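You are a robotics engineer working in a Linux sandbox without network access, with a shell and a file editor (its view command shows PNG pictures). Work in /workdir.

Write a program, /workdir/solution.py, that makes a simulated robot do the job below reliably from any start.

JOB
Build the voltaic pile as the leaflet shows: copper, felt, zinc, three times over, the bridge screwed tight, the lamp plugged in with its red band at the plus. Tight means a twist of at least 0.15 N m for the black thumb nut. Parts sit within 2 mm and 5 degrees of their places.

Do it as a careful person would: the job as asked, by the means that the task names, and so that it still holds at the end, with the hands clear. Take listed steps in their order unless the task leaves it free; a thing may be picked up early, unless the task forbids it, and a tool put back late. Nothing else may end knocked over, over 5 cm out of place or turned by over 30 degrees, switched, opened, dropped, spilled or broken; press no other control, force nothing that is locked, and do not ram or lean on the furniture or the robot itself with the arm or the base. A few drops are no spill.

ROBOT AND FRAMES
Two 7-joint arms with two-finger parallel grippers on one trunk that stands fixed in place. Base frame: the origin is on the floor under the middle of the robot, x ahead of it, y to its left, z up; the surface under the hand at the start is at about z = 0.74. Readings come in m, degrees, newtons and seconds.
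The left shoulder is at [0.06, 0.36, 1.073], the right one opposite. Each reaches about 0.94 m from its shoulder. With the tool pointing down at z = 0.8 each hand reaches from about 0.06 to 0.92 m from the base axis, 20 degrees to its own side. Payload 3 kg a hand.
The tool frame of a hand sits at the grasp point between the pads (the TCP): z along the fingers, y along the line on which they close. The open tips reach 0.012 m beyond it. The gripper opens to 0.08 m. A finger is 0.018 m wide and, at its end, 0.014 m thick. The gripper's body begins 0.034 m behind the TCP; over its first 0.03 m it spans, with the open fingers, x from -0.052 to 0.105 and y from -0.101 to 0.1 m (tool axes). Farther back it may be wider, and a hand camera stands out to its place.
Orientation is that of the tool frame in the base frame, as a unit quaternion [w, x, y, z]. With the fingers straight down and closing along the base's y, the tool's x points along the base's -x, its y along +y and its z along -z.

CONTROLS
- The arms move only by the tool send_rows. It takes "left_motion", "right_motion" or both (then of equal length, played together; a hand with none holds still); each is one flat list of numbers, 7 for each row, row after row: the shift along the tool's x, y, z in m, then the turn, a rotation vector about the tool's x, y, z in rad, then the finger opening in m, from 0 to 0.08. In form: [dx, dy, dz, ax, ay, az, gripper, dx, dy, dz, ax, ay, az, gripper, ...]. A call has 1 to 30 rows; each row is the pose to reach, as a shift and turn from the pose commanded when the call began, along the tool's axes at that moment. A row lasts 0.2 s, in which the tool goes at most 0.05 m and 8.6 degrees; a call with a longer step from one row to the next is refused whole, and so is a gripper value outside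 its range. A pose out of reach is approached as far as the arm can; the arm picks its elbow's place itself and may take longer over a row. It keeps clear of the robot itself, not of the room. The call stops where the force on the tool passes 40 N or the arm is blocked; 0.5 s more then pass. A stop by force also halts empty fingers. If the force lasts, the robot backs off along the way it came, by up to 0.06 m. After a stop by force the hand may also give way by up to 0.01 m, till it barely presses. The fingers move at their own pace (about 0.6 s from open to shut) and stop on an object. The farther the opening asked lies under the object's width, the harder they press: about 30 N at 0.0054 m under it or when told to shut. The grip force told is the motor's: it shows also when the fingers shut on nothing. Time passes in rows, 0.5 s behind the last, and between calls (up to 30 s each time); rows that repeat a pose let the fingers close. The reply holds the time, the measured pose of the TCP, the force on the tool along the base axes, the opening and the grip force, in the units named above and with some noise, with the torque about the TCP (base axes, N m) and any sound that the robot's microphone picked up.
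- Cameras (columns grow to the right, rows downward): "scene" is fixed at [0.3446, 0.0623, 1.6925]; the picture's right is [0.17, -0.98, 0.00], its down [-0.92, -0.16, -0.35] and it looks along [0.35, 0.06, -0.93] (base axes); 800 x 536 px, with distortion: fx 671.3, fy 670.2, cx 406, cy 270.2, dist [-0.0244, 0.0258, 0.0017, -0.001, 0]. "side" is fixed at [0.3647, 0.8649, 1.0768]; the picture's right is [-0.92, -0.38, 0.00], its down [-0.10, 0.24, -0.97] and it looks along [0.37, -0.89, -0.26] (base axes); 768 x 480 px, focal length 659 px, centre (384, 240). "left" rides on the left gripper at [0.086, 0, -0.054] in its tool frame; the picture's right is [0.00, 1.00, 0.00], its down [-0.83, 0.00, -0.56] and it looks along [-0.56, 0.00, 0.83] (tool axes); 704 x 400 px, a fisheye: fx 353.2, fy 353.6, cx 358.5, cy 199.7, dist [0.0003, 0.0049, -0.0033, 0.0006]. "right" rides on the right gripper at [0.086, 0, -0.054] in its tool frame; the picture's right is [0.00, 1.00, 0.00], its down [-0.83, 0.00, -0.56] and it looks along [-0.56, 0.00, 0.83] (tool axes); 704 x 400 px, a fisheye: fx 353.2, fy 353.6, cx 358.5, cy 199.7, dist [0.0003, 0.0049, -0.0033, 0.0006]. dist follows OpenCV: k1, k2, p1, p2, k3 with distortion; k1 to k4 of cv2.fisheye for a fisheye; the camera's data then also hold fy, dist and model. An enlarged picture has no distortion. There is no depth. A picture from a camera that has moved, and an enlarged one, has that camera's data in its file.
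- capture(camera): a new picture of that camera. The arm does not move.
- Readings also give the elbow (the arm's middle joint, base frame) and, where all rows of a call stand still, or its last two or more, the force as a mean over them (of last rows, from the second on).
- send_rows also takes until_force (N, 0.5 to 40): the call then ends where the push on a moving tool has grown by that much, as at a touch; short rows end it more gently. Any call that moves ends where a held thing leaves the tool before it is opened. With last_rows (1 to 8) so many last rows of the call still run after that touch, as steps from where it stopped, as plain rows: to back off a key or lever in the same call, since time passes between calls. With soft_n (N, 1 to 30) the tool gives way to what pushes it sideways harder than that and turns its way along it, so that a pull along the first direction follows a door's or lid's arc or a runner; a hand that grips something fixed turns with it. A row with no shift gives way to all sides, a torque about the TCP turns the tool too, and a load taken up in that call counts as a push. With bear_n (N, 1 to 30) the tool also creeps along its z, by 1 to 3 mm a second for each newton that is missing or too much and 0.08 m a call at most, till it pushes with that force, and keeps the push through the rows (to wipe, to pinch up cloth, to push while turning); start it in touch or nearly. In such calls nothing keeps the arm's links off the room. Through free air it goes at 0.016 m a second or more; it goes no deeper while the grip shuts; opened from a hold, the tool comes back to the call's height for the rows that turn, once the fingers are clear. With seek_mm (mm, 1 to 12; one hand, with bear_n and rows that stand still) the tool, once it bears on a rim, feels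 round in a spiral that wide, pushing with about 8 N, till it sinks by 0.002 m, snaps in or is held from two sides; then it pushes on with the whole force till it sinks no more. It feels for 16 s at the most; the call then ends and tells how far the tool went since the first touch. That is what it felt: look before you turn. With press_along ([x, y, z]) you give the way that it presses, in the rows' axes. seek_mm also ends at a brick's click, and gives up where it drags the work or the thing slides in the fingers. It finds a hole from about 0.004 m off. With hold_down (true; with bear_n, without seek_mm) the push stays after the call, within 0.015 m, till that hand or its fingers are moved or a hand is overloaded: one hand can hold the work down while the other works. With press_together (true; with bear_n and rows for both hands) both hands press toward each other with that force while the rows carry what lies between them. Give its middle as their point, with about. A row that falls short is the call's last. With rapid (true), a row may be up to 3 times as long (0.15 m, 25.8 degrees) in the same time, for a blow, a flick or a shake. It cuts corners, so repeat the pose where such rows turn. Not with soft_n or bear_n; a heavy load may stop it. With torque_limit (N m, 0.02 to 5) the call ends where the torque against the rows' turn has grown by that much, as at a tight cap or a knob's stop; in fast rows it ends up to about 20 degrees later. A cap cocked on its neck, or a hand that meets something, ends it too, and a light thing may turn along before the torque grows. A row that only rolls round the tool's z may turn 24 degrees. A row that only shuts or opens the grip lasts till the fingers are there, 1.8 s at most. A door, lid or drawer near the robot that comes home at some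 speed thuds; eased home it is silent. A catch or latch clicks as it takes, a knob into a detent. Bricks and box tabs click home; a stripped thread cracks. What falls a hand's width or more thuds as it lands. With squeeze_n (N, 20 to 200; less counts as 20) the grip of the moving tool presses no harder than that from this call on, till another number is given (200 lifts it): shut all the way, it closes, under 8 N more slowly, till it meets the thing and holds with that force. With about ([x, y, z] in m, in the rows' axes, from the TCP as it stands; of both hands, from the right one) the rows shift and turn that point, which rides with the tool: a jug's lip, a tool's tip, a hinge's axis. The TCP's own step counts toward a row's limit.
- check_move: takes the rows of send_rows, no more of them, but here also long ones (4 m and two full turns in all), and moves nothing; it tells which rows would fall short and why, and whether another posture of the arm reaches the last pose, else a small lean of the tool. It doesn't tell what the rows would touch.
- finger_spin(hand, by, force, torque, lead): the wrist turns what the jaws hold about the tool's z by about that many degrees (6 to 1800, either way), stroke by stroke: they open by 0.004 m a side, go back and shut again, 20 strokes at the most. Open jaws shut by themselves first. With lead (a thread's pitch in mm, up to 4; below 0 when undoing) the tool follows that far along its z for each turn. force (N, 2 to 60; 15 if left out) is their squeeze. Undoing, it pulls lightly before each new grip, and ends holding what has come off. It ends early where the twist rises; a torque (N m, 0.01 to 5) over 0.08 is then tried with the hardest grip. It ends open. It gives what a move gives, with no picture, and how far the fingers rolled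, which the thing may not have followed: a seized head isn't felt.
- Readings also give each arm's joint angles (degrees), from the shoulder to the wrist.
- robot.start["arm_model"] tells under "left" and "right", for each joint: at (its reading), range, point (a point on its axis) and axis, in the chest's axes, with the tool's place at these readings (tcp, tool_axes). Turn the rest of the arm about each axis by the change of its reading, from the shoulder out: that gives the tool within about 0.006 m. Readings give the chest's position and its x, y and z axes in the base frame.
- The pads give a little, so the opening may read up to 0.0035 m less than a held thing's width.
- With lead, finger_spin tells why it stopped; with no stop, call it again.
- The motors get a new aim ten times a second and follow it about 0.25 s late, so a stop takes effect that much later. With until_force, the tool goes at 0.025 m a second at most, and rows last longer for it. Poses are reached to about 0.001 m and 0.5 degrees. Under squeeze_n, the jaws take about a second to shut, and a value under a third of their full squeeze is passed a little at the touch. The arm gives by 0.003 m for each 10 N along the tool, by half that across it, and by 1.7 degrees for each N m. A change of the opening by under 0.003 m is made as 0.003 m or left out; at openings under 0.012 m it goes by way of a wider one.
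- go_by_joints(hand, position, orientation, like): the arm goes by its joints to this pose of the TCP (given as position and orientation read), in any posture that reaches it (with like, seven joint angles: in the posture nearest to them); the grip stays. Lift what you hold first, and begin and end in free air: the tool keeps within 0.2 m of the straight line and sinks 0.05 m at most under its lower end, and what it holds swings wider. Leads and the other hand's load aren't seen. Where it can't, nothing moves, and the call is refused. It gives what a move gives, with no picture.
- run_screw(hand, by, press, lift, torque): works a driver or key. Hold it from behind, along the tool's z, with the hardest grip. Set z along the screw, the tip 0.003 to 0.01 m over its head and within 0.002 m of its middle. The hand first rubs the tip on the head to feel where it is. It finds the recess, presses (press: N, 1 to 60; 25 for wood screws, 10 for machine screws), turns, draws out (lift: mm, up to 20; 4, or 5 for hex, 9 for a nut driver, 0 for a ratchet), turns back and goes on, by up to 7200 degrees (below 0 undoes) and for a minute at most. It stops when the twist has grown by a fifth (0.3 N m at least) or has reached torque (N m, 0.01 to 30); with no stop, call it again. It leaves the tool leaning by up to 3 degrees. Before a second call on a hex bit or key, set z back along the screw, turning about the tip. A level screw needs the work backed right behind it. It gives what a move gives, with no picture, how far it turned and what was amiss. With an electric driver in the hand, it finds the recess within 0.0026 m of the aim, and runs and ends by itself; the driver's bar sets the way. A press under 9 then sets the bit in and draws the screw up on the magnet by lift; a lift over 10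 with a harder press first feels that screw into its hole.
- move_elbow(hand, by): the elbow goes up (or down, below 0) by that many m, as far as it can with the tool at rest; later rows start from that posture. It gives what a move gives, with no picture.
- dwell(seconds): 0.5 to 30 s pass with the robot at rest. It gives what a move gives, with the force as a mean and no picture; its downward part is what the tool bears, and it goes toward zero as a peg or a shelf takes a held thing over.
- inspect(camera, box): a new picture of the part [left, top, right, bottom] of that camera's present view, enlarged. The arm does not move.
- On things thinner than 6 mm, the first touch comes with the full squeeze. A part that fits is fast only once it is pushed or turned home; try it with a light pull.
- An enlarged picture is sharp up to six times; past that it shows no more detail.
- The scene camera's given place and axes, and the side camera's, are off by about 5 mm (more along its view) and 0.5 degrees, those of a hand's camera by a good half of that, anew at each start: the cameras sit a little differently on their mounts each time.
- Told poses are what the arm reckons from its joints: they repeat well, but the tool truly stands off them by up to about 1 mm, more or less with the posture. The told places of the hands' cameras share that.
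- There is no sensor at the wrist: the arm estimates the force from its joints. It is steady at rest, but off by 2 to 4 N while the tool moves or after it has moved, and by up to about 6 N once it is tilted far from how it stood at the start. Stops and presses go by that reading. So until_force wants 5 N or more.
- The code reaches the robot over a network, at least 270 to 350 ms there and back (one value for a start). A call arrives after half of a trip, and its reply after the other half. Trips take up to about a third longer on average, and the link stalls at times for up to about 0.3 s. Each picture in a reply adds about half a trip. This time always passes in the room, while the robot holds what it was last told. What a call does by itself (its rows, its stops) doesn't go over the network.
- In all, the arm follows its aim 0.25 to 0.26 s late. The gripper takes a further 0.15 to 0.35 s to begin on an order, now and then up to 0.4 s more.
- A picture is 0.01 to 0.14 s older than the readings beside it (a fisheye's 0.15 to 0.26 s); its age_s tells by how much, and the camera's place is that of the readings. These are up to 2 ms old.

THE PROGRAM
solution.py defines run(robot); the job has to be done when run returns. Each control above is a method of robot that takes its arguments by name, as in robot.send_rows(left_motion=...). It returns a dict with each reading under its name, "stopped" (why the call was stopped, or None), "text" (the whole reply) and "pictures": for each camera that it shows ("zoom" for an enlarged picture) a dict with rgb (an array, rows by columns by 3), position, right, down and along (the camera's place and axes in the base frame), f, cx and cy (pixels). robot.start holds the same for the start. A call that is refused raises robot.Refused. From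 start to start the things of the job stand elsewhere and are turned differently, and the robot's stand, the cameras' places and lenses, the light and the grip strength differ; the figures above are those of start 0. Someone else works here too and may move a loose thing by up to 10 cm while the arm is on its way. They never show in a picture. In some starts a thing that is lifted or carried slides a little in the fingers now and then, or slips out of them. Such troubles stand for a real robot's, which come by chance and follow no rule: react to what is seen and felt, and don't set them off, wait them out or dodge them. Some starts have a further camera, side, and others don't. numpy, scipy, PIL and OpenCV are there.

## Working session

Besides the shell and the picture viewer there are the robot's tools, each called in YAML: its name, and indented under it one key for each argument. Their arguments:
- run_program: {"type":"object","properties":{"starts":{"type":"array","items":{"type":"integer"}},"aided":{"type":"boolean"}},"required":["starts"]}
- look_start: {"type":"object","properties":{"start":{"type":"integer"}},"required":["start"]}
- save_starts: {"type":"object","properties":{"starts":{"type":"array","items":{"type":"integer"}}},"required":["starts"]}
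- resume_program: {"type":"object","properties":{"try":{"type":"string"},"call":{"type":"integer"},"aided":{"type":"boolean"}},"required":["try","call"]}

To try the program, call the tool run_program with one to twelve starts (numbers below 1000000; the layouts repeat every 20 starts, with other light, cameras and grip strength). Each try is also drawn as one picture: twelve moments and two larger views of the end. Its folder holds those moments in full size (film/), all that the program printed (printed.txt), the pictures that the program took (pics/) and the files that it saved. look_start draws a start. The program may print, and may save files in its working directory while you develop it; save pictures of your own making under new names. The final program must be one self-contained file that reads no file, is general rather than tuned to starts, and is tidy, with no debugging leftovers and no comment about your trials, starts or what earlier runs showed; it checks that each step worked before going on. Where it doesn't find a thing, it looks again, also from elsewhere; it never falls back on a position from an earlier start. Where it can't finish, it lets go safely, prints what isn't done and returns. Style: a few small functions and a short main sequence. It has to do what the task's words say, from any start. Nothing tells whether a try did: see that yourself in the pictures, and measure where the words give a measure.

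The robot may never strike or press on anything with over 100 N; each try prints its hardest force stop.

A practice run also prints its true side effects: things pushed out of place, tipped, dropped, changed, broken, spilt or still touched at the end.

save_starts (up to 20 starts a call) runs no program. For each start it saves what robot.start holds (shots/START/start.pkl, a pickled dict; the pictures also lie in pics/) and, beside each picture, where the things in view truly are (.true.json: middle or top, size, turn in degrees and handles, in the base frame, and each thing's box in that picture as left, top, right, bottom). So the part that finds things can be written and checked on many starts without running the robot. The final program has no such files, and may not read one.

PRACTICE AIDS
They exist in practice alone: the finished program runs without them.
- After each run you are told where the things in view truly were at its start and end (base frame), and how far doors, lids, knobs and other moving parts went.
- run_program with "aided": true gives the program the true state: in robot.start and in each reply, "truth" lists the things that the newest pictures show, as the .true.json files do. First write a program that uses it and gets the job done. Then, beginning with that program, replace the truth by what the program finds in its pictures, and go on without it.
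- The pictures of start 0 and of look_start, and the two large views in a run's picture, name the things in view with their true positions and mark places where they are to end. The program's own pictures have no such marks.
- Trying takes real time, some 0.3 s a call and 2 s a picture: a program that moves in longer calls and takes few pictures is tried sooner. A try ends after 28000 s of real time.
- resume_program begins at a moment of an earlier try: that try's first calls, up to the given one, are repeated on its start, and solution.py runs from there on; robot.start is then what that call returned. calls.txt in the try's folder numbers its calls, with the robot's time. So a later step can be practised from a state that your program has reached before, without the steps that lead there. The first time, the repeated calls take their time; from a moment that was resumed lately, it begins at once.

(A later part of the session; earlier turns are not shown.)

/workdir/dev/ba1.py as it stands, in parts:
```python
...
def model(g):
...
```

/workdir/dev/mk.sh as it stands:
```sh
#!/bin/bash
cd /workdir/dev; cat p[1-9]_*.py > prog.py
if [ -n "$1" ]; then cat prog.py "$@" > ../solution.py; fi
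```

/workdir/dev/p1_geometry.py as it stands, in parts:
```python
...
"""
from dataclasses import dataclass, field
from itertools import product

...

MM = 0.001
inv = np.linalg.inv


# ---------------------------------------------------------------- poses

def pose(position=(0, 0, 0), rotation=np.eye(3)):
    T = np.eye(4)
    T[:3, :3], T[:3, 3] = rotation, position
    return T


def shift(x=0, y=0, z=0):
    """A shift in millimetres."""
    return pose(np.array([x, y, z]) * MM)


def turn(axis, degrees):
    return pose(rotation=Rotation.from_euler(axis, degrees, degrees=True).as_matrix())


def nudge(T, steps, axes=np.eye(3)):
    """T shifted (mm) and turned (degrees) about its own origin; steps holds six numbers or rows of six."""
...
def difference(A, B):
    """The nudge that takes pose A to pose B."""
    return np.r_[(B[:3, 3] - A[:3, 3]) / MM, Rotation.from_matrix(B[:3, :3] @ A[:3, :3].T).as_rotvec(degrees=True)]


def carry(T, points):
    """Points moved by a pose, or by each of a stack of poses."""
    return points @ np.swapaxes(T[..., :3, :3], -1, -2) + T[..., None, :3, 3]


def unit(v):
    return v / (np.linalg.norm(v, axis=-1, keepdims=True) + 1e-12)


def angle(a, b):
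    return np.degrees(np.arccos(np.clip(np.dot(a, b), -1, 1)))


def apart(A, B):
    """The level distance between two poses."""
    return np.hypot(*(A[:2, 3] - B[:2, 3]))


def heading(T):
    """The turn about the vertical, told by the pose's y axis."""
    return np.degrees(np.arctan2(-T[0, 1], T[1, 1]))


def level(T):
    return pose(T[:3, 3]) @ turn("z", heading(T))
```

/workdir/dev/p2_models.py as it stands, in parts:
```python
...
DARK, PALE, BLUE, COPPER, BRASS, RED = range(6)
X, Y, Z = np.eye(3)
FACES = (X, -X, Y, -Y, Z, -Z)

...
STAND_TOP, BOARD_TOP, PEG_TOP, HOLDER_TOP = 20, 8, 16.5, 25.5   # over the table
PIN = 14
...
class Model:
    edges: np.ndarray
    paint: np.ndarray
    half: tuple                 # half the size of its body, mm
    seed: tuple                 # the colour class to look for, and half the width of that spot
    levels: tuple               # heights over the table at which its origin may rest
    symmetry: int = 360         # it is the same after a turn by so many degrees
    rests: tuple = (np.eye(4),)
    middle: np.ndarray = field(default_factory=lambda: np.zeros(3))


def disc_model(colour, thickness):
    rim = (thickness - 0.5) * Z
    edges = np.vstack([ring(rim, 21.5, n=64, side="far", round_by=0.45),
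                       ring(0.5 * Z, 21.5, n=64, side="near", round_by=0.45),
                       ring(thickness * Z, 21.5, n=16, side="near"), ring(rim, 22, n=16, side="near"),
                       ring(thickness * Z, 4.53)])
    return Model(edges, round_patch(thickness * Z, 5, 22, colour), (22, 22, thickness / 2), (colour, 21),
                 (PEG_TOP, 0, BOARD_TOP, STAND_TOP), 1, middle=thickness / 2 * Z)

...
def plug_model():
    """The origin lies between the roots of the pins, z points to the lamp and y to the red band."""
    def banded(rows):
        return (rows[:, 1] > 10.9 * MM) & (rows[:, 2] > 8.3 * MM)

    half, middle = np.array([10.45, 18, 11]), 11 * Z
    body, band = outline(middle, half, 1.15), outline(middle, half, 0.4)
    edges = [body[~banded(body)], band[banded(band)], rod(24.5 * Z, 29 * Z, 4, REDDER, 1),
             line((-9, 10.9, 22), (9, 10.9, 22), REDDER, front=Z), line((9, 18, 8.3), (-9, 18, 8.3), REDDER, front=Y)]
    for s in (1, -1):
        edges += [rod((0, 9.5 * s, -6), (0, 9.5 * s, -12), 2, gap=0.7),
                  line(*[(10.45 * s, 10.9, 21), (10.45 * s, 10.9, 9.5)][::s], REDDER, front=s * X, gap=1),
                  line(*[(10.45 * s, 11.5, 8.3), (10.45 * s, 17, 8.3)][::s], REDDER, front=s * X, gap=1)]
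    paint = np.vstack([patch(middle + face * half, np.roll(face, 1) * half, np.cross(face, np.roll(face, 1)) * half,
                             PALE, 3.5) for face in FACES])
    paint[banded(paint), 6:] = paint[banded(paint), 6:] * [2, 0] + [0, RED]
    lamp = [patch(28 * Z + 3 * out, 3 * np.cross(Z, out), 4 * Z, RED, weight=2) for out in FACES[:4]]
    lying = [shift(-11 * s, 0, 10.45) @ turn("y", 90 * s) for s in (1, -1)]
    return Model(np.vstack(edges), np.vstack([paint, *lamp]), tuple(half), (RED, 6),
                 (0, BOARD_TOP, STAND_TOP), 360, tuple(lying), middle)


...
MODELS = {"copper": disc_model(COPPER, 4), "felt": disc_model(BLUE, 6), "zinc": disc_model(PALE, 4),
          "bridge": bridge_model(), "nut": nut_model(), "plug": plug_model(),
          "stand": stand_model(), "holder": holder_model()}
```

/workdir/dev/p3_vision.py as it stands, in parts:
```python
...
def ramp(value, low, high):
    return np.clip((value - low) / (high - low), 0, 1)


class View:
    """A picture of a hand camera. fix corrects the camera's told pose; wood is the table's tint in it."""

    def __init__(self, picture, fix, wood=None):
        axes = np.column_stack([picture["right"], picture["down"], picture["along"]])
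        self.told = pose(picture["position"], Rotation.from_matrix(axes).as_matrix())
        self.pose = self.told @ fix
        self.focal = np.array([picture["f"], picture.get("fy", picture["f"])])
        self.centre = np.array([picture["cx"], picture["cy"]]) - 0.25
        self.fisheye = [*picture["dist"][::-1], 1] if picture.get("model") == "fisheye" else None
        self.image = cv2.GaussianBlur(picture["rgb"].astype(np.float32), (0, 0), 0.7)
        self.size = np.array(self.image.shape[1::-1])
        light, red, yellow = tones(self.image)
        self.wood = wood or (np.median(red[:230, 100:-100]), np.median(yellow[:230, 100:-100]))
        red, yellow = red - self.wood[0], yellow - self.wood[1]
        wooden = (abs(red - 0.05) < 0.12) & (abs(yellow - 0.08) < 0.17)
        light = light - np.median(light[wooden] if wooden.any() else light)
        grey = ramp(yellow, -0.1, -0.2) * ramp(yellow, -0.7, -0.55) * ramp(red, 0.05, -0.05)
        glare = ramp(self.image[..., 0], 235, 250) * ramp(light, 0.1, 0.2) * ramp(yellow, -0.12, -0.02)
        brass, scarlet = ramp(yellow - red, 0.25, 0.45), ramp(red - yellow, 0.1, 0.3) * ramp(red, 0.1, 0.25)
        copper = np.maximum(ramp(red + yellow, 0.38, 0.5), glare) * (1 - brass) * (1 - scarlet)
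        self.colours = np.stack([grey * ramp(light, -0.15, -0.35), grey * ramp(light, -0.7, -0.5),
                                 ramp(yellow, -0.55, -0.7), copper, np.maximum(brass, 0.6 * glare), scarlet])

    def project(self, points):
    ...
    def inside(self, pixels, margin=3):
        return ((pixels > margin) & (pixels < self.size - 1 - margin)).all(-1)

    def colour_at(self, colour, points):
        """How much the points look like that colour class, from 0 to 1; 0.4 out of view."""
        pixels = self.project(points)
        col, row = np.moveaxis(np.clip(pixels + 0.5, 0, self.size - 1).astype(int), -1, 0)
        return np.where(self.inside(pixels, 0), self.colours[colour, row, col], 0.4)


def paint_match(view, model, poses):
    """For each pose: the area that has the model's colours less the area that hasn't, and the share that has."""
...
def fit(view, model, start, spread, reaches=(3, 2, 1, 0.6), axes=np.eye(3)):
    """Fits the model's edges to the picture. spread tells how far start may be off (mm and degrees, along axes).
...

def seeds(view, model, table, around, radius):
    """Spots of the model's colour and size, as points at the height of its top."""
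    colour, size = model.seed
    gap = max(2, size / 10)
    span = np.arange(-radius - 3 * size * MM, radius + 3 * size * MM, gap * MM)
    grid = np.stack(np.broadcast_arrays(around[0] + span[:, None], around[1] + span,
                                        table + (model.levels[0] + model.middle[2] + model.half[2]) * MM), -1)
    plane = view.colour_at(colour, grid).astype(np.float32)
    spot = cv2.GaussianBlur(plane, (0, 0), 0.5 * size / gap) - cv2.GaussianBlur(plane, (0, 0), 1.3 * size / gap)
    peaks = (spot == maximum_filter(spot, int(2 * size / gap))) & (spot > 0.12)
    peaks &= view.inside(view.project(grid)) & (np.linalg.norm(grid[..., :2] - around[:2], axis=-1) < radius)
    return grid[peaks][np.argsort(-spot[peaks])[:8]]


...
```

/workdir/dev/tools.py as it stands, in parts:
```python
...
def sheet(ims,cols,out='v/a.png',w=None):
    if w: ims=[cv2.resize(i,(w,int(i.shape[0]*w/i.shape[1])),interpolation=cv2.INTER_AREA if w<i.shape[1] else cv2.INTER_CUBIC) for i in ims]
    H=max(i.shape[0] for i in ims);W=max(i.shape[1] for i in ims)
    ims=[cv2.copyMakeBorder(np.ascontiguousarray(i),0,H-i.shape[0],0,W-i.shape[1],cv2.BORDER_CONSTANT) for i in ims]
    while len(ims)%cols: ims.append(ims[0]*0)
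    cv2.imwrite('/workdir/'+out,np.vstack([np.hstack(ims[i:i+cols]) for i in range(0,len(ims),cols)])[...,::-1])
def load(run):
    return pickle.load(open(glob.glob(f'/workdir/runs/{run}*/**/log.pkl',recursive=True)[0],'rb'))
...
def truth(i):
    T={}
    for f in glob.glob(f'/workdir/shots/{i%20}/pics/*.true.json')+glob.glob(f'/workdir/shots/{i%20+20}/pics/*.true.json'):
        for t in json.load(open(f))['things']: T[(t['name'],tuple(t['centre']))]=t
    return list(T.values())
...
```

resume_program:
  try: "019_start0"
  call: 273
  aided: true

```text
start 0: the program ran to its end; ended at 1061 s after 26 calls; force stops 0; side effects: none; picture: runs/022_start0/film.png
truly, at the start (base frame, m): pile stand middle [0.664, 0.131, 0.78], turned 117.0 degrees; copper disc middle [0.812, 0.395, 0.759], turned -87.0 degrees; felt disc middle [0.669, 0.388, 0.76], turned -87.0 degrees; zinc disc middle [0.663, -0.072, 0.759], turned -90.0 degrees; copper disc middle [0.672, 0.312, 0.759], turned -87.0 degrees; felt disc middle [0.807, -0.072, 0.76], turned -90.0 degrees; zinc disc middle [0.744, 0.316, 0.759], turned -87.0 degrees; copper disc middle [0.735, -0.072, 0.759], turned -90.0 degrees; felt disc middle [0.816, 0.319, 0.76], turned -87.0 degrees; zinc disc middle [0.74, 0.392, 0.759], turned -87.0 degrees; brass bridge middle [0.785, -0.14, 0.759], turned 0.0 degrees; black thumb nut middle [0.778, -0.191, 0.755], turned 160.0 degrees; black thumb nut middle [0.695, -0.187, 0.755], turned -34.0 degrees; lamp plug middle [0.599, -0.166, 0.75], turned 176.0 degrees; fittings board middle [0.735, -0.125, 0.753], turned -90.0 degrees; disc board middle [0.742, 0.354, 0.75], turned -87.0 degrees
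truly, at the end (base frame, m): pile stand middle [0.659, 0.128, 0.78], turned 115.0 degrees; copper disc middle [0.686, 0.072, 0.794], turned -87.0 degrees; felt disc middle [0.685, 0.072, 0.785], turned -89.0 degrees; zinc disc middle [0.686, 0.072, 0.777], turned -92.0 degrees; copper disc middle [0.686, 0.073, 0.78], turned -89.0 degrees; felt disc middle [0.685, 0.073, 0.772], turned -92.0 degrees; zinc disc middle [0.685, 0.073, 0.79], turned -87.0 degrees; copper disc middle [0.685, 0.073, 0.767], turned -92.0 degrees; felt disc middle [0.685, 0.072, 0.799], turned -89.0 degrees; zinc disc middle [0.686, 0.073, 0.804], turned -88.0 degrees; brass bridge middle [0.67, 0.105, 0.809], turned 116.0 degrees; black thumb nut middle [0.654, 0.139, 0.818], turned -119.0 degrees; black thumb nut middle [0.685, 0.072, 0.817], turned -111.0 degrees; lamp plug middle [0.626, 0.199, 0.771], turned 115.0 degrees; orange t-shirt middle [0.689, 0.697, 0.771], its own corners (two of the hem, then the upper outer ends) [[0.721, 0.708, 0.749], [0.695, 0.715, 0.741], [0.631, 0.783, 0.741], [0.716, 0.597, 0.742]], the middle of its top edge [0.645, 0.68, 0.742], 21% lying open
s']
{'stopped': None, 'text': 'every row is in reach', 'every row is in reach': '', 'truth': [{'name': 'pile stand', 'centre': [0.659, 0.128, 0.78], 'size': [0.22, 0.12, 0.079], 'yaw': 115.0, 'tilt': 0, 'foot_top_z': [0.74, 0.819]}, {'name': 'copper disc', 'centre': [0.686, 0.072, 0.794], 'size': [0.043, 0.043, 0.004], 'yaw': -87.0, 'tilt': 1, 'foot_top_z': [0.792, 0.797]}, {'name': 'felt disc', 'centre': [0.685, 0.072, 0.785], 'size': [0.043, 0.043, 0.006], 'yaw': -89.0, 'tilt': 1, 'foot_top_z': [0.782, 0.789]}, {'name': 'zinc disc', 'centre': [0.686, 0.072, 0.777], 'size': [0.043, 0.043, 0.004], 'yaw': -92.0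, 'tilt': 0, 'foot_top_z': [0.774, 0.779]}, {'name': 'copper disc', 'centre': [0.686, 0.073, 0.78], 'size': [0.043, 0.043, 0.004], 'yaw': -89.0, 'tilt': 1, 'foot_top_z': [0.778, 0.783]}, {'name': 'felt disc', 'centre': [0.685, 0.073, 0.772], 'size': [0.043, 0.043, 0.006], 'yaw': -92.0, 'tilt': 0, 'foot_top_z': [0.768, 0.775]}, {'name': 'zinc disc', 'centre': [0.685, 0.073, 0.79], 'size': [0.043, 0.043, 0.004], 'yaw': -87.0, 'tilt': 1, 'foot_top_z': [0.788, 0.793]}, {'name': 'copper disc', 'centre': [0.685, 0.073, 0.767], 'size': [0.043, 0.043, 0.004], 'yaw': -92.0, 'tilt': 0, 'foot_top_z': [0.765, 0.769]}, {'name': 'felt disc', 'centre': [0.685, 0.072, 0.799], 'size': [0.043, 0.043, 0.006], 'yaw': -89.0, 'tilt': 1, 'foot_top_z': [0.796, 0.803]}, {'name': 'zinc disc', 'centre': [0.686, 0.073, 0.804], 'size': [0.043, 0.043, 0.004], 'yaw': -88.0, 'tilt': 1, 'foot_top_z': [0.802, 0.807]}, {'name': 'brass bridge', 'centre': [0.67, 0.105, 0.809], 'size': [0.102, 0.022, 0.004], 'yaw': 116.0, 'tilt': 1, 'foot_top_z': [0.806, 0.811]}, {'name': 'black thumb nut', 'centre': [0.654, 0.139, 0.818], 'size': [0.025, 0.025, 0.014], 'yaw': -119.0, 'tilt': 0, 'foot_top_z': [0.811, 0.826]}, {'name': 'black thumb nut', 'centre': [0.685, 0.072, 0.817], 'size': [0.025, 0.025, 0.014], 'yaw': -111.0, 'tilt': 0, 'foot_top_z': [0.81, 0.825]}, {'name': 'lamp plug', 'centre': [0.626, 0.199, 0.771], 'size': [0.021, 0.036, 0.047], 'yaw': 115.0, 'tilt': 0, 'foot_top_z': [0.747, 0.794]}, {'name': 'disc board', 'centre': [0.742, 0.354, 0.75], 'size': [0.15, 0.22, 0.02], 'yaw': -87.0, 'tilt': 0, 'foot_top_z': [0.74, 0.76]}, {'name': 'fittings board', 'centre': [0.735, -0.125, 0.753], 'size': [0.18, 0.22, 0.026], 'yaw': -90.0, 'tilt': 0, 'foot_top_z': [0.74, 0.766]}], 'pictures': {}}
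plug [626.54 199.46 758.98] yaw 114.96 tilt [ 0.58 -1.13] q 0.76
[ 0.07  0.43 -0.46  1.12  0.56 -0.29]
```

```bash
cd /workdir; cut -c1-220 runs/022_start0/printed.txt | head -14
```

```text
plug [ 666.84 -144.25  764.8 ] yaw -91.18 tilt [0.2  1.37] q 0.75
shut r [ 667.2 -144.6  783.7] F [0.5, -0.9, 0.3] T [0.25, 0.15, 0.15] o 35.4 30.0 
  moved in hand 0.810126582278481 [-0.13  1.22  0.3   0.05  2.17  0.41]
over r [627.6 199.8 823.9] F [-0.2, 0.0, 1.0] T [0.11, 0.25, 0.08] o 35.4 30.0 
[42.4, 69.3, 4.8, 44.1, -4.3, 66.9, -69.7] [-0.25 -0.38 -0.2   0.24  0.09 -0.16]
  moved in hand 0.8164556962025317 [-0.48 -1.48 -0.18 -0.33 -0.1   0.18]
stand [659.75 128.48 759.42] yaw 115.25 tilt [ 0.02 -0.01] q 0.88
[ 0.2  -0.51  0.06 -0.19  0.07  0.07]
[ 0.3   0.69 -0.24 -0.19  0.07  0.07]
in16 r [626.5 198.3 782.8] F [-1.0, 0.0, 2.0] T [-0.1, 0.2, 0.01] o 35.4 29.9 stopped in row 12 (right hand): the force on the tool changed by as much as was asked; the commanded pose now lies on the row's line, as far a
[-0.4  -0.01 -4.34 -0.19  0.07  0.13] False ['stopped', 'text', 'clock', 'chest position', 'chest axes', 'truth', 'pictures']
in28 r [626.2 198.5 777.7] F [-6.3, -5.7, 17.1] T [-0.14, 0.32, 0.18] o 35.4 30.1 
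[-0.1  -0.21  0.76  0.07  0.04  0.13] True ['stopped', 'text', 'clock', 'chest position', 'chest axes', 'heard', 'truth', 'pictures']
{'stopped': None, 'text': 'every row is in reach', 'every row is in reach': '', 'truth': [{'name': 'pile stand', 'centre': [0.659, 0.128, 0.78], 'size': [0.22, 0.12, 0.079], 'yaw': 115.0, 'tilt': 0, 'foot_top_z': [0.74, 
```

```bash
cd /workdir/dev; python3 - <<'E'
from tools import *
ims=[]
for i in (0,4,7,9,12,17):
    s=pickle.load(open(f'../shots/{i}/start.pkl','rb'))
    ims+= [s['pictures']['left']['rgb'],s['pictures']['right']['rgb']]
sheet(ims,4,w=480)
for i in range(20):
    s=pickle.load(open(f'../shots/{i}/start.pkl','rb')); T=truth(i)
    g=lambda n:[t for t in T if t['name']==n][0]
    print(i,np.round(s['left_position'],2),np.round(s['right_position'],2),'st',g('pile stand')['centre'][:2],g('pile stand')['yaw'],'fb',g('fittings board')['centre'][:2],'db',g('disc board')['centre'][:2],'pl',g('lamp plug')['centre'],g('lamp plug')['yaw'])
E
```

```text
0 [0.58 0.36 1.08] [ 0.65 -0.15  1.09] st [0.664, 0.131] 117.0 fb [0.735, -0.125] db [0.742, 0.354] pl [0.599, -0.166, 0.75] 176.0
1 [0.51 0.3  1.02] [ 0.62 -0.14  1.02] st [0.568, 0.141] -29.0 fb [0.635, -0.128] db [0.623, 0.348] pl [0.467, -0.128, 0.75] -96.0
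2 [0.62 0.27 0.99] [ 0.48 -0.26  1.08] st [0.668, -0.012] -105.0 fb [0.685, -0.275] db [0.693, 0.214] pl [0.535, -0.289, 0.75] -23.0
3 [0.53 0.26 1.07] [ 0.54 -0.2   1.06] st [0.658, 0.083] 71.0 fb [0.697, -0.175] db [0.679, 0.32] pl [0.532, -0.215, 0.75] 119.0
4 [0.44 0.35 1.07] [ 0.53 -0.03  1.07] st [0.633, 0.207] -3.0 fb [0.632, -0.078] db [0.626, 0.418] pl [0.495, -0.091, 0.75] -119.0
5 [0.6  0.25 1.07] [ 0.61 -0.25  1.08] st [0.6, -0.015] -20.0 fb [0.685, -0.275] db [0.685, 0.2] pl [0.535, -0.247, 0.75] 141.0
6 [0.55 0.27 1.02] [ 0.53 -0.16  1.01] st [0.62, 0.088] 59.0 fb [0.685, -0.175] db [0.668, 0.329] pl [0.535, -0.122, 0.75] 163.0
7 [0.58 0.16 0.99] [ 0.56 -0.25  1.06] st [0.746, -0.031] 46.0 fb [0.743, -0.281] db [0.729, 0.221] pl [0.606, -0.344, 0.751] 180.0
8 [0.52 0.38 1.04] [ 0.51 -0.09  1.05] st [0.643, 0.107] -16.0 fb [0.635, -0.125] db [0.624, 0.351] pl [0.497, -0.091, 0.75] -159.0
9 [0.29 0.71 0.99] [ 0.66 -0.14  1.06] st [0.738, 0.151] 144.0 fb [0.735, -0.075] db [0.737, 0.421] pl [0.581, -0.066, 0.75] -168.0
10 [0.51 0.35 1.  ] [ 0.52 -0.09  1.05] st [0.688, 0.154] 138.0 fb [0.735, -0.075] db [0.737, 0.412] pl [0.612, -0.097, 0.755] 180.0
11 [0.58 0.25 1.03] [ 0.63 -0.2   1.01] st [0.647, -0.002] -169.0 fb [0.635, -0.225] db [0.638, 0.269] pl [0.488, -0.224, 0.75] 20.0
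12 [0.6  0.28 1.06] [ 0.49 -0.21  1.01] st [0.648, 0.018] -164.0 fb [0.735, -0.225] db [0.733, 0.246] pl [0.642, -0.205, 0.758] 58.0
13 [0.48 0.29 0.99] [ 0.5  -0.2   1.09] st [0.594, 0.029] -156.0 fb [0.697, -0.221] db [0.68, 0.271] pl [0.54, -0.282, 0.75] -86.0
14 [0.59 0.29 0.99] [ 0.58 -0.12  1.05] st [0.606, 0.146] -179.0 fb [0.635, -0.175] db [0.642, 0.318] pl [0.474, -0.21, 0.75] 39.0
15 [0.64 0.26 1.07] [ 0.54 -0.16  1.03] st [0.626, 0.027] -172.0 fb [0.695, -0.223] db [0.676, 0.26] pl [0.52, -0.151, 0.75] 146.0
16 [0.59 0.27 1.05] [ 0.64 -0.2   1.  ] st [0.567, 0.051] -169.0 fb [0.635, -0.175] db [0.64, 0.306] pl [0.504, -0.221, 0.754] 149.0
17 [0.55 0.36 1.06] [ 0.66 -0.2   1.  ] st [0.552, 0.097] 161.0 fb [0.647, -0.18] db [0.645, 0.3] pl [0.52, -0.238, 0.755] 179.0
18 [0.53 0.28 1.03] [ 0.5  -0.24  1.06] st [0.649, -0.012] 6.0 fb [0.688, -0.226] db [0.675, 0.252] pl [0.534, -0.213, 0.75] 91.0
19 [0.61 0.3  1.08] [ 0.53 -0.13  1.04] st [0.64, 0.113] 5.0 fb [0.62, -0.176] db [0.638, 0.332] pl [0.504, -0.221, 0.756] -176.0
```

View /workdir/v/a.png

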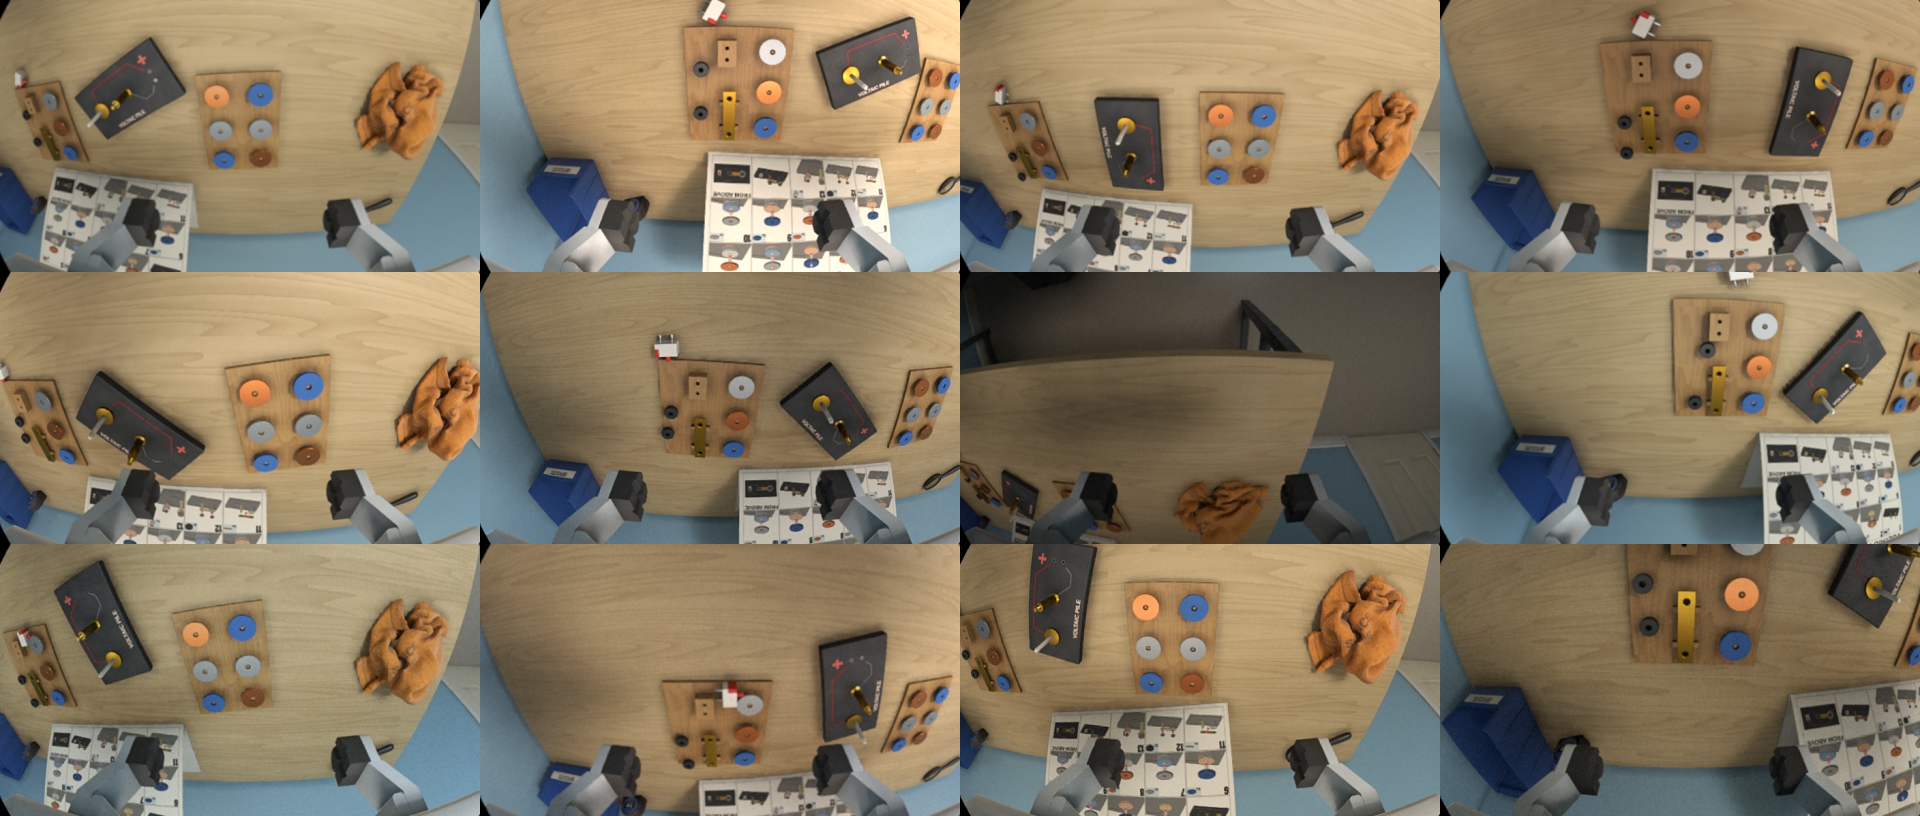

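```bash
cd /workdir/dev; mkdir -p old; cp p*.py old/; python3 - <<'E'
s=open('p1_geometry.py').read()
s=s.replace('''from dataclasses import dataclass, field
''','''from dataclasses import dataclass, field, replace
''')
s=s.replace('''MM = 0.001
inv = np.linalg.inv
''','''MM = 0.001
TABLE = 0.74
X, Y, Z = np.eye(3)
inv = np.linalg.inv


class Mishap(Exception):
    """A step didn't go as planned."""
''')
s=s[:s.index('def angle(a, b)')]+'''def angle(a, b):
    return np.degrees(np.arccos(np.clip(np.sum(a * b, -1), -1, 1)))


def gap(A, B):
    """How far two poses differ, in mm and in degrees."""
    return np.linalg.norm(difference(A, B).reshape(2, 3), axis=1)


def apart(A, B):
    """The level distance between two poses, in mm."""
    return np.hypot(*(A[:2, 3] - B[:2, 3])) / MM


def heading(T):
    """The turn about the vertical, told by the pose's y axis."""
    return np.degrees(np.arctan2(-T[..., 0, 1], T[..., 1, 1]))


def levelled(T, within=180):
    """T with its steepest axis set upright, if that takes less than so many degrees."""
    axis = T[:3, np.argmax(abs(T[2, :3]))]
    axis = axis * np.sign(axis[2])
    return nudge(T, [0, 0, 0, *unit(np.cross(axis, Z)) * angle(axis, Z)]) if angle(axis, Z) < within else T


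'''
open('p1_geometry.py','w').write(s)
s=open('p2_models.py').read()
s=s.replace("X, Y, Z = np.eye(3)\n","")
s=s.replace("gap=","step=").replace("/ gap","/ step")
s=s.replace('''    middle: np.ndarray = field(default_factory=lambda: np.zeros(3))
''','''    middle: np.ndarray = field(default_factory=lambda: np.zeros(3))

    def centre(self, T):
        return T[:3, :3] @ self.middle * MM + T[:3, 3]

    def squashed(self, width):
        """A soft thing as it looks between jaws that are so far apart."""
        edges = self.edges.copy()
        edges[:, 1] *= width / (2 * self.half[1])
        return replace(self, edges=edges)
''')
s=s.replace("PALE, 3.5) for face","PALE, 4.5) for face")
open('p2_models.py','w').write(s)

s=open('p3_vision.py').read()
s=s.replace('''    """A picture of a hand camera. fix corrects the camera's told pose; wood is the table's tint in it."""

    def __init__(self, picture, fix, wood=None):''','''    """A picture of a hand camera. base and fix correct its told pose; wood is the table's tint in it."""

    def __init__(self, picture, base=np.eye(4), fix=np.eye(4), wood=None):''')
s=s.replace("self.told = pose(","self.told = base @ pose(")
s=s[:s.index('def seeds(')]+'''def best_fit(view, model, start, spread, axes=np.eye(3), enough=0.6):
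    """Like fit, but begins anew from poses round about for as long as the result is poor."""
    random, best = np.random.default_rng(0), (start, 0.0)
    for tries in range(16):
        begin = nudge(start, random.normal(size=6) * spread * min(tries, 1), axes)
        best = max(best, fit(view, model, begin, spread, (4, 2.5, 1.5, 1, 0.6), axes), key=lambda found: found[1])
        if best[1] > enough:
            break
    return best


def fit_lying(view, model, start):
    """Fits a thing that lies somewhere. If it lies flat, or at a known height, that makes the fit surer."""
    T, share = best_fit(view, model, start, np.array([3, 3, 3, 8, 8, 5 if model.symmetry > 1 else 0.1]))
    flat = levelled(T, 5)
    if flat is not T:
        bottom = (model.centre(flat)[2] - TABLE) / MM - abs(flat[2, :3]) @ model.half
        drop = min(np.subtract(model.levels, bottom), key=abs)
        known = abs(drop) < 2.5
        T, share = fit(view, model, shift(z=drop * known) @ flat, (2, 2, 0.1 if known else 2, 0.05, 0.05, 2))
    return T, share


def seeds(view, model, around, radius):
    """Spots of the model's colour and size, as points at the height of its top."""
    colour, size = model.seed
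    step = max(2, size / 10)
    span = np.arange(-radius - 3 * size, radius + 3 * size, step) * MM
    grid = np.stack(np.broadcast_arrays(around[0] + span[:, None], around[1] + span,
                                        TABLE + (model.levels[0] + model.middle[2] + model.half[2]) * MM), -1)
    plane = view.colour_at(colour, grid).astype(np.float32)
    spot = cv2.GaussianBlur(plane, (0, 0), 0.5 * size / step) - cv2.GaussianBlur(plane, (0, 0), 1.3 * size / step)
    peaks = (spot == maximum_filter(spot, int(2 * size / step))) & (spot > 0.12)
    peaks &= view.inside(view.project(grid)) & (np.linalg.norm(grid[..., :2] - around[:2], axis=-1) < radius * MM)
    return grid[peaks][np.argsort(-spot[peaks])[:10]]


def paint_fit(view, model, seed, rest):
    """The pose near a seed in which the model, resting in that way, covers its colours best."""
    size, random = max(model.half), np.random.default_rng(0)
    offsets = np.linspace(-1, 1, 7) * (18 if model.seed[0] == RED else size / 4)
    steps = [(dx, dy, 0, 0, 0, yaw) for dx, dy, yaw in product(offsets, offsets, range(0, model.symmetry, 15))]
    poses = nudge(pose((*seed[:2], TABLE + model.levels[0] * MM)), steps) @ rest
    for scale in 0.75 ** np.arange(9):
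        best = poses[paint_match(view, model, poses)[0].argmax()]
        spread = np.array([size / 8, size / 8, 0, 0, 0, 5]) * scale
        poses = nudge(best, np.vstack([np.zeros(6), random.normal(size=(60, 6)) * spread]))
    return best


def detect(view, model, around, radius):
    """The things like the model within radius mm of a point: a list of (pose, quality), the best first."""
    found, kept = [], []
    for seed, rest in product(seeds(view, model, around, radius), model.rests):
        guess = paint_fit(view, model, seed, rest)
        ray = model.centre(guess) - view.pose[:3, 3]
        for height in model.levels if paint_match(view, model, guess)[1] > 0.5 else ():
            start = shift(*ray / ray[2] * (height - model.levels[0])) @ guess
            T, share = fit(view, model, start, (5, 5, 4, 6, 6, 6))
            found.append((T, share * paint_match(view, model, T)[1]))
    for T, quality in sorted(found, key=lambda item: -item[1]):
        if quality > 0.15 and all(apart(T, other) > 1.5 * min(model.half[:2]) for other, _ in kept):
            kept.append((T, quality))
    return kept


'''
open('p3_vision.py','w').write(s)
E
cat > p4_arm.py <<'E'
# ---------------------------------------------------------------- one arm and its camera

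CLEAR = TABLE + 0.1     # nothing of the kit reaches this height


def hand_pose(position, yaw, lean=0):
    """The tool pointing down. At yaw 0 its camera is on the robot's side; lean lifts the camera's side."""
    return pose(position) @ turn("z", yaw) @ turn("y", 180 + lean)


def hand_shape(jaws):
    """Points on the fingers, palm, camera and wrist, in the tool frame."""
    j = jaws / 2
    sheets = [(-9, 9, j, j + 14.5, 12), (-10, 10, j, j + 18, -7), (-10, 10, j, j + 27, -20),
              (-21, 21, 0, 101, -34), (-31, -31, 0, 101, -50), (31, 31, 0, 101, -50), (-52, -28, 0, 18, -43),
              (28, 66, 0, 14, -46), (70, 94, 0, 14, -48), (102, 102, 0, 14, -58), (109, 109, 0, 14, -68)]
    points = [(x, y * side, z) for x0, x1, y0, y1, z in sheets for side in (1, -1)
              for x in np.linspace(x0, x1, int(np.ceil((x1 - x0) / 9)) + 1)
              for y in np.linspace(y0, y1, int(np.ceil((y1 - y0) / 9)) + 1)]
    wrist = [(r * np.cos(a), r * np.sin(a), z) for r, z in ((48, -100), (65, -125), (70, -160), (70, -200), (70, -240))
             for a in np.arange(0, 6.2, 0.26)]
    return np.array(points + wrist) * MM


class Arm:
    def __init__(self, robot, side):
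        self.robot, self.side, self.sign = robot, side, 1 if side == "left" else -1
        self.shoulder = np.add(robot.start["chest position"], [0.06, 0.36 * self.sign, 0])
        self.base, self.fix, self.wood = np.eye(4), np.eye(4), None
        self.jaws, self.load, self.held = 80, None, None     # held is the load's pose in the tool frame
        self.note(robot.start)
        self.lens = View(robot.start["pictures"][side])
        self.mount = inv(self.pose) @ self.lens.told

    def note(self, reply):
        w, x, y, z = reply[self.side + "_orientation"]
        self.pose = self.base @ pose(reply[self.side + "_position"], Rotation.from_quat([x, y, z, w]).as_matrix())
        self.opening = reply[self.side + "_opening"] / MM
        self.reply = reply

    def bearing(self, point):
        ahead = point - self.shoulder
        return np.degrees(np.arctan2(ahead[..., 1], ahead[..., 0]))

    def twist(self, T):
        """How far the wrist is turned from the middle of its range, and the yaw counted from that middle."""
        middle = self.bearing(T[..., :3, 3]) - 45 * self.sign
        twist = (heading(T) - middle + 180) % 360 - 180
        return twist, middle + twist

    def strain(self, T):
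        """How awkward each pose is for the arm; infinite where it is out of reach."""
        along = T[..., :3, 2]
        flange = T[..., :3, 3] - 0.207 * along - self.shoulder
        wrist = flange - 0.088 * unit(flange - along * np.sum(flange * along, -1, keepdims=True))
        stretch = np.linalg.norm(wrist, axis=-1)
        forearm = unit(unit(wrist) - Z * np.clip(5 * (0.75 - stretch[..., None]), 0, 2))
        tilt = angle(along, -Z)
        twist = abs(self.twist(T)[0]) + 0.6 * tilt
        cost = (twist / 120) ** 2 + (tilt / 25) ** 2 + 3 * ramp(stretch, 0.69, 0.712) ** 2
        return np.where((twist < 155) & (tilt < 62) & (stretch < 0.712) & (angle(forearm, along) > 25), cost, np.inf)

    def send(self, poses, start, **options):
        """Plays the poses as rows; tells whether the call ran to its end."""
        steps = inv(start) @ np.array(poses)
        rows = np.column_stack([steps[:, :3, 3], Rotation.from_matrix(steps[:, :3, :3]).as_rotvec(),
                                np.full(len(steps), self.jaws * MM)])
        self.note(self.robot.send_rows(**{self.side + "_motion": rows.ravel().tolist()}, **options))
        if self.load and self.opening < 10:
            self.load = None
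            raise Mishap("the part slipped out of the fingers")
        return not self.reply["stopped"]

    def move(self, goal, pace=40, **options):
        """Goes straight to the goal at pace mm a row, turning the way that the wrist allows."""
        start = self.pose
        if gap(start, goal)[1] < 0.35:
            goal = pose(goal[:3, 3], start[:3, :3])
        spin = self.twist(goal)[1] - self.twist(start)[1]
        way, lean = difference(start, goal)[:3], difference(start, turn("z", -spin) @ goal)[3:]
        n = int(np.ceil(max(np.linalg.norm(way) / pace, (abs(spin) + np.linalg.norm(lean)) / 8, 0.1)))
        poses = [nudge(nudge(start, [*way * s, *lean * s]), [0, 0, 0, 0, 0, spin * s]) for s in np.arange(n + 1) / n]
        poses += [poses[-1]] * 4
        batch = 18 if abs(spin) > 90 else 30
        return all(self.send(poses[i + 1:i + 1 + batch], poses[i], **options) for i in range(0, n, batch))

    def rise(self, height, pace=40, **options):
        return self.move(shift(z=height) @ self.pose, pace, **options)

    def underside(self, T):
        """The height of the lowest point of the hand and its load."""
        lowest = carry(T, hand_shape(self.jaws))[:, 2].min()
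        return min(lowest, carry(T @ self.held, hull(self.load.kind))[:, 2].min()) if self.load else lowest

    def travel(self, goal):
        """Goes to the goal by a way that leads over everything on the table."""
        way = [goal]
        if apart(self.pose, goal) > 8 or gap(self.pose, goal)[1] > 8:
            height = CLEAR + max(T[2, 3] - self.underside(T) for T in (self.pose, goal))
            up, over = (shift(z=max(0, height - T[2, 3]) / MM) @ T for T in (self.pose, goal))
            way = [up] * bool(gap(up, self.pose)[0] > 3) + [over] * bool(gap(over, goal)[0] > 3) + way
        for T in way:
            self.move(T, 30 if self.load else 45)
            if (gap(self.pose, T) > 4).any() and not (self.move(T, 20) and (gap(self.pose, T) < 4).all()):
                raise Mishap(f"the {self.side} hand didn't get where it was sent")

    def grip(self, opening):
        self.jaws = opening
        self.send([self.pose] * 2, self.pose)

    def let_go(self, opening):
        self.load = None
        self.grip(opening)

    def park(self):
        home = hand_pose((0.38, 0.44 * self.sign, 1.0), -30 * self.sign)
        if gap(self.pose, home)[0] > 20:
            self.travel(home)

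    def watch(self, point, distance=280, yaw=0, lean=20):
        """Brings the camera to face the point from so many mm away, more slantwise where the reach is short."""
        for slant in range(0, 44, 4):
            T = turn("z", self.bearing(point)) @ turn("y", -slant) @ hand_pose((0, 0, 0), yaw, lean)
            camera = T @ self.mount
            T[:3, 3] = point - unit(camera[:3, 2] - 0.15 * camera[:3, 1]) * distance * MM - camera[:3, 3]
            T[2, 3] += max(0, CLEAR - self.underside(T))
            if self.strain(T) < 4 + slant / 4:
                break
        self.travel(T)

    def look(self, point=None, radius=None):
        """The whole picture, or an enlarged one of what lies within radius mm of the point."""
        if point is None:
            picture = self.robot.capture(camera=self.side)["pictures"][self.side]
        else:
            self.lens.pose = self.pose @ self.mount @ self.fix
            distance = np.linalg.norm(point - self.lens.pose[:3, 3]) / MM
            half = np.clip(self.lens.focal[0] * np.arctan2(radius, distance), 30, 199)
            middle = np.clip(self.lens.project(point), half, self.lens.size - half)
            box = [int(edge) for edge in (*middle - half, *middle + half)]
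            picture = self.robot.inspect(camera=self.side, box=box)["pictures"]["zoom"]
        return View(picture, self.base, self.fix, self.wood)

    def look_at(self, model, T):
        return self.look(model.centre(T), min(130, 1.3 * max(model.half) + 10))


def calibrate(arm, stand):
    """Finds how the camera truly sits on the hand, from five views of the stand. Gives the stand's pose."""
    views = []
    for distance, yaw, lean in ((244, 0, 0), (222, -60, 0), (240, 0, 30), (233, 30, -10), (220, 60, 25)):
        arm.watch(stand[:3, 3], distance, yaw - 20 * arm.sign, lean)
        views.append(arm.look(stand[:3, 3], 120))
    for spread in (5, 2, 1, 1):
        seen = []
        for view in views:
            view.pose = view.told @ arm.fix
            reaches = np.array([2, 1.4, 1, 0.6, 0.4, 0.3]) * (spread + 1)
            seen.append(inv(view.pose) @ fit(view, MODELS["stand"], stand, np.full(6, spread), reaches)[0])

        def misses(x):
            fix, place = nudge(np.eye(4), x[:6]), nudge(stand, [*x[6:9], 0, 0, x[9]])
            errors = [difference(place, view.told @ fix @ T) * [1, 1, 1, 2, 2, 2] for view, T in zip(views, seen)]
            return np.concatenate([*errors, x[:3] / 30, x[3:6] / 3])

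        x = least_squares(misses, np.zeros(10), loss="soft_l1", f_scale=0.3).x
        arm.fix, stand = nudge(np.eye(4), x[:6]), nudge(stand, [*x[6:9], 0, 0, x[9]])
    if abs(misses(x)).mean() > 0.5:
        arm.fix = np.eye(4)
        raise Mishap("the views of the stand don't agree")
    lift = shift(z=(TABLE - stand[2, 3]) / MM + STAND_TOP)
    arm.base = lift @ arm.base
    arm.note(arm.reply)
    return lift @ stand


E
python3 - <<'E'
s=open('/workdir/dev/p2_models.py').read()
s=s.rstrip()+'''


def hull(kind):
    """Points on the outside of a part."""
    x, y, z = MODELS[kind].half
    if MODELS[kind].symmetry == 1:
        corners = [(x * np.cos(a), x * np.sin(a)) for a in np.arange(0, 6.2, 0.3)]
    else:
        corners = list(product((-x, x), (-y, y)))
    ends = [(0, 11, -PIN), (0, -11, -PIN), (0, 3, 33), (0, -3, 33)] if kind == "plug" else []
    return np.array([(*corner, height) for corner in corners for height in (0, 2 * z)] + ends) * MM


'''
open('/workdir/dev/p2_models.py','w').write(s)
E
cat > x1.py <<'E'
import pickle
def run(robot):
    arms=[Arm(robot,'left'),Arm(robot,'right')]; out={}
    for A in arms: A.park()
    stand=None
    for A in arms:
        A.watch(np.array([.47,.2*A.sign,TABLE])); v=A.look(); A.wood=v.wood
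        A.watch(np.array([.65,.08,TABLE])); v=A.look()
        D=detect(v,MODELS['stand'],np.array([.65,.08,0]),260); print([(T[:3,3].round(3).tolist(),round(heading(T)),round(q,2)) for T,q in D[:2]])
        try: stand=calibrate(A,levelled(D[0][0])); print(stand[:3,3].round(4),round(heading(stand),1),difference(np.eye(4),A.fix).round(1),round(A.base[2,3]*1e3,1))
        except Exception as e: print(repr(e))
        for x,y in ((.72,.12),(.72,.32),(.55,.32),(.55,.12)):
            p=np.array([x,y*A.sign+.06,TABLE]); A.watch(p); A.look(); A.look(p,150)
        out[A.side]=(A.base,A.fix,A.wood); A.park()
    pickle.dump(out,open('cal.pkl','wb'))
E
./mk.sh x1.py; cd ..; python3 -c "import solution"
```

```text
Traceback (most recent call last):
  File "<string>", line 1, in <module>
    import solution
  File "/workdir/solution.py", line 257, in <module>
    "bridge": bridge_model(), "nut": nut_model(), "plug": plug_model(),
              ~~~~~~~~~~~~^^
  File "/workdir/solution.py", line 203, in bridge_model
    edges = np.vstack([outline(2 * Z, (51, 11, 2), 0.5), rectangle(50.8, 10.8, 3.8, step=4),
                                                         ~~~~~~~~~^^^^^^^^^^^^^^^^^^^^^^^^^
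  File "/workdir/solution.py", line 127, in rectangle
    return np.vstack([line(a, b, colour, back=np.cross(unit(b - a), Z) * far_side, step=gap)
                      ~~~~^^^^^^^^^^^^^^^^^^^^^^^^^^^^^^^^^^^^^^^^^^^^^^^^^^^^^^^^^^^^^^^^^^
  File "/workdir/solution.py", line 108, in line
    n = max(2, int(np.linalg.norm(b - a) / step))
                   ~~~~~~~~~~~~~~~~~~~~~~^~~~~~
TypeError: unsupported operand type(s) for /: 'float' and 'function'
```

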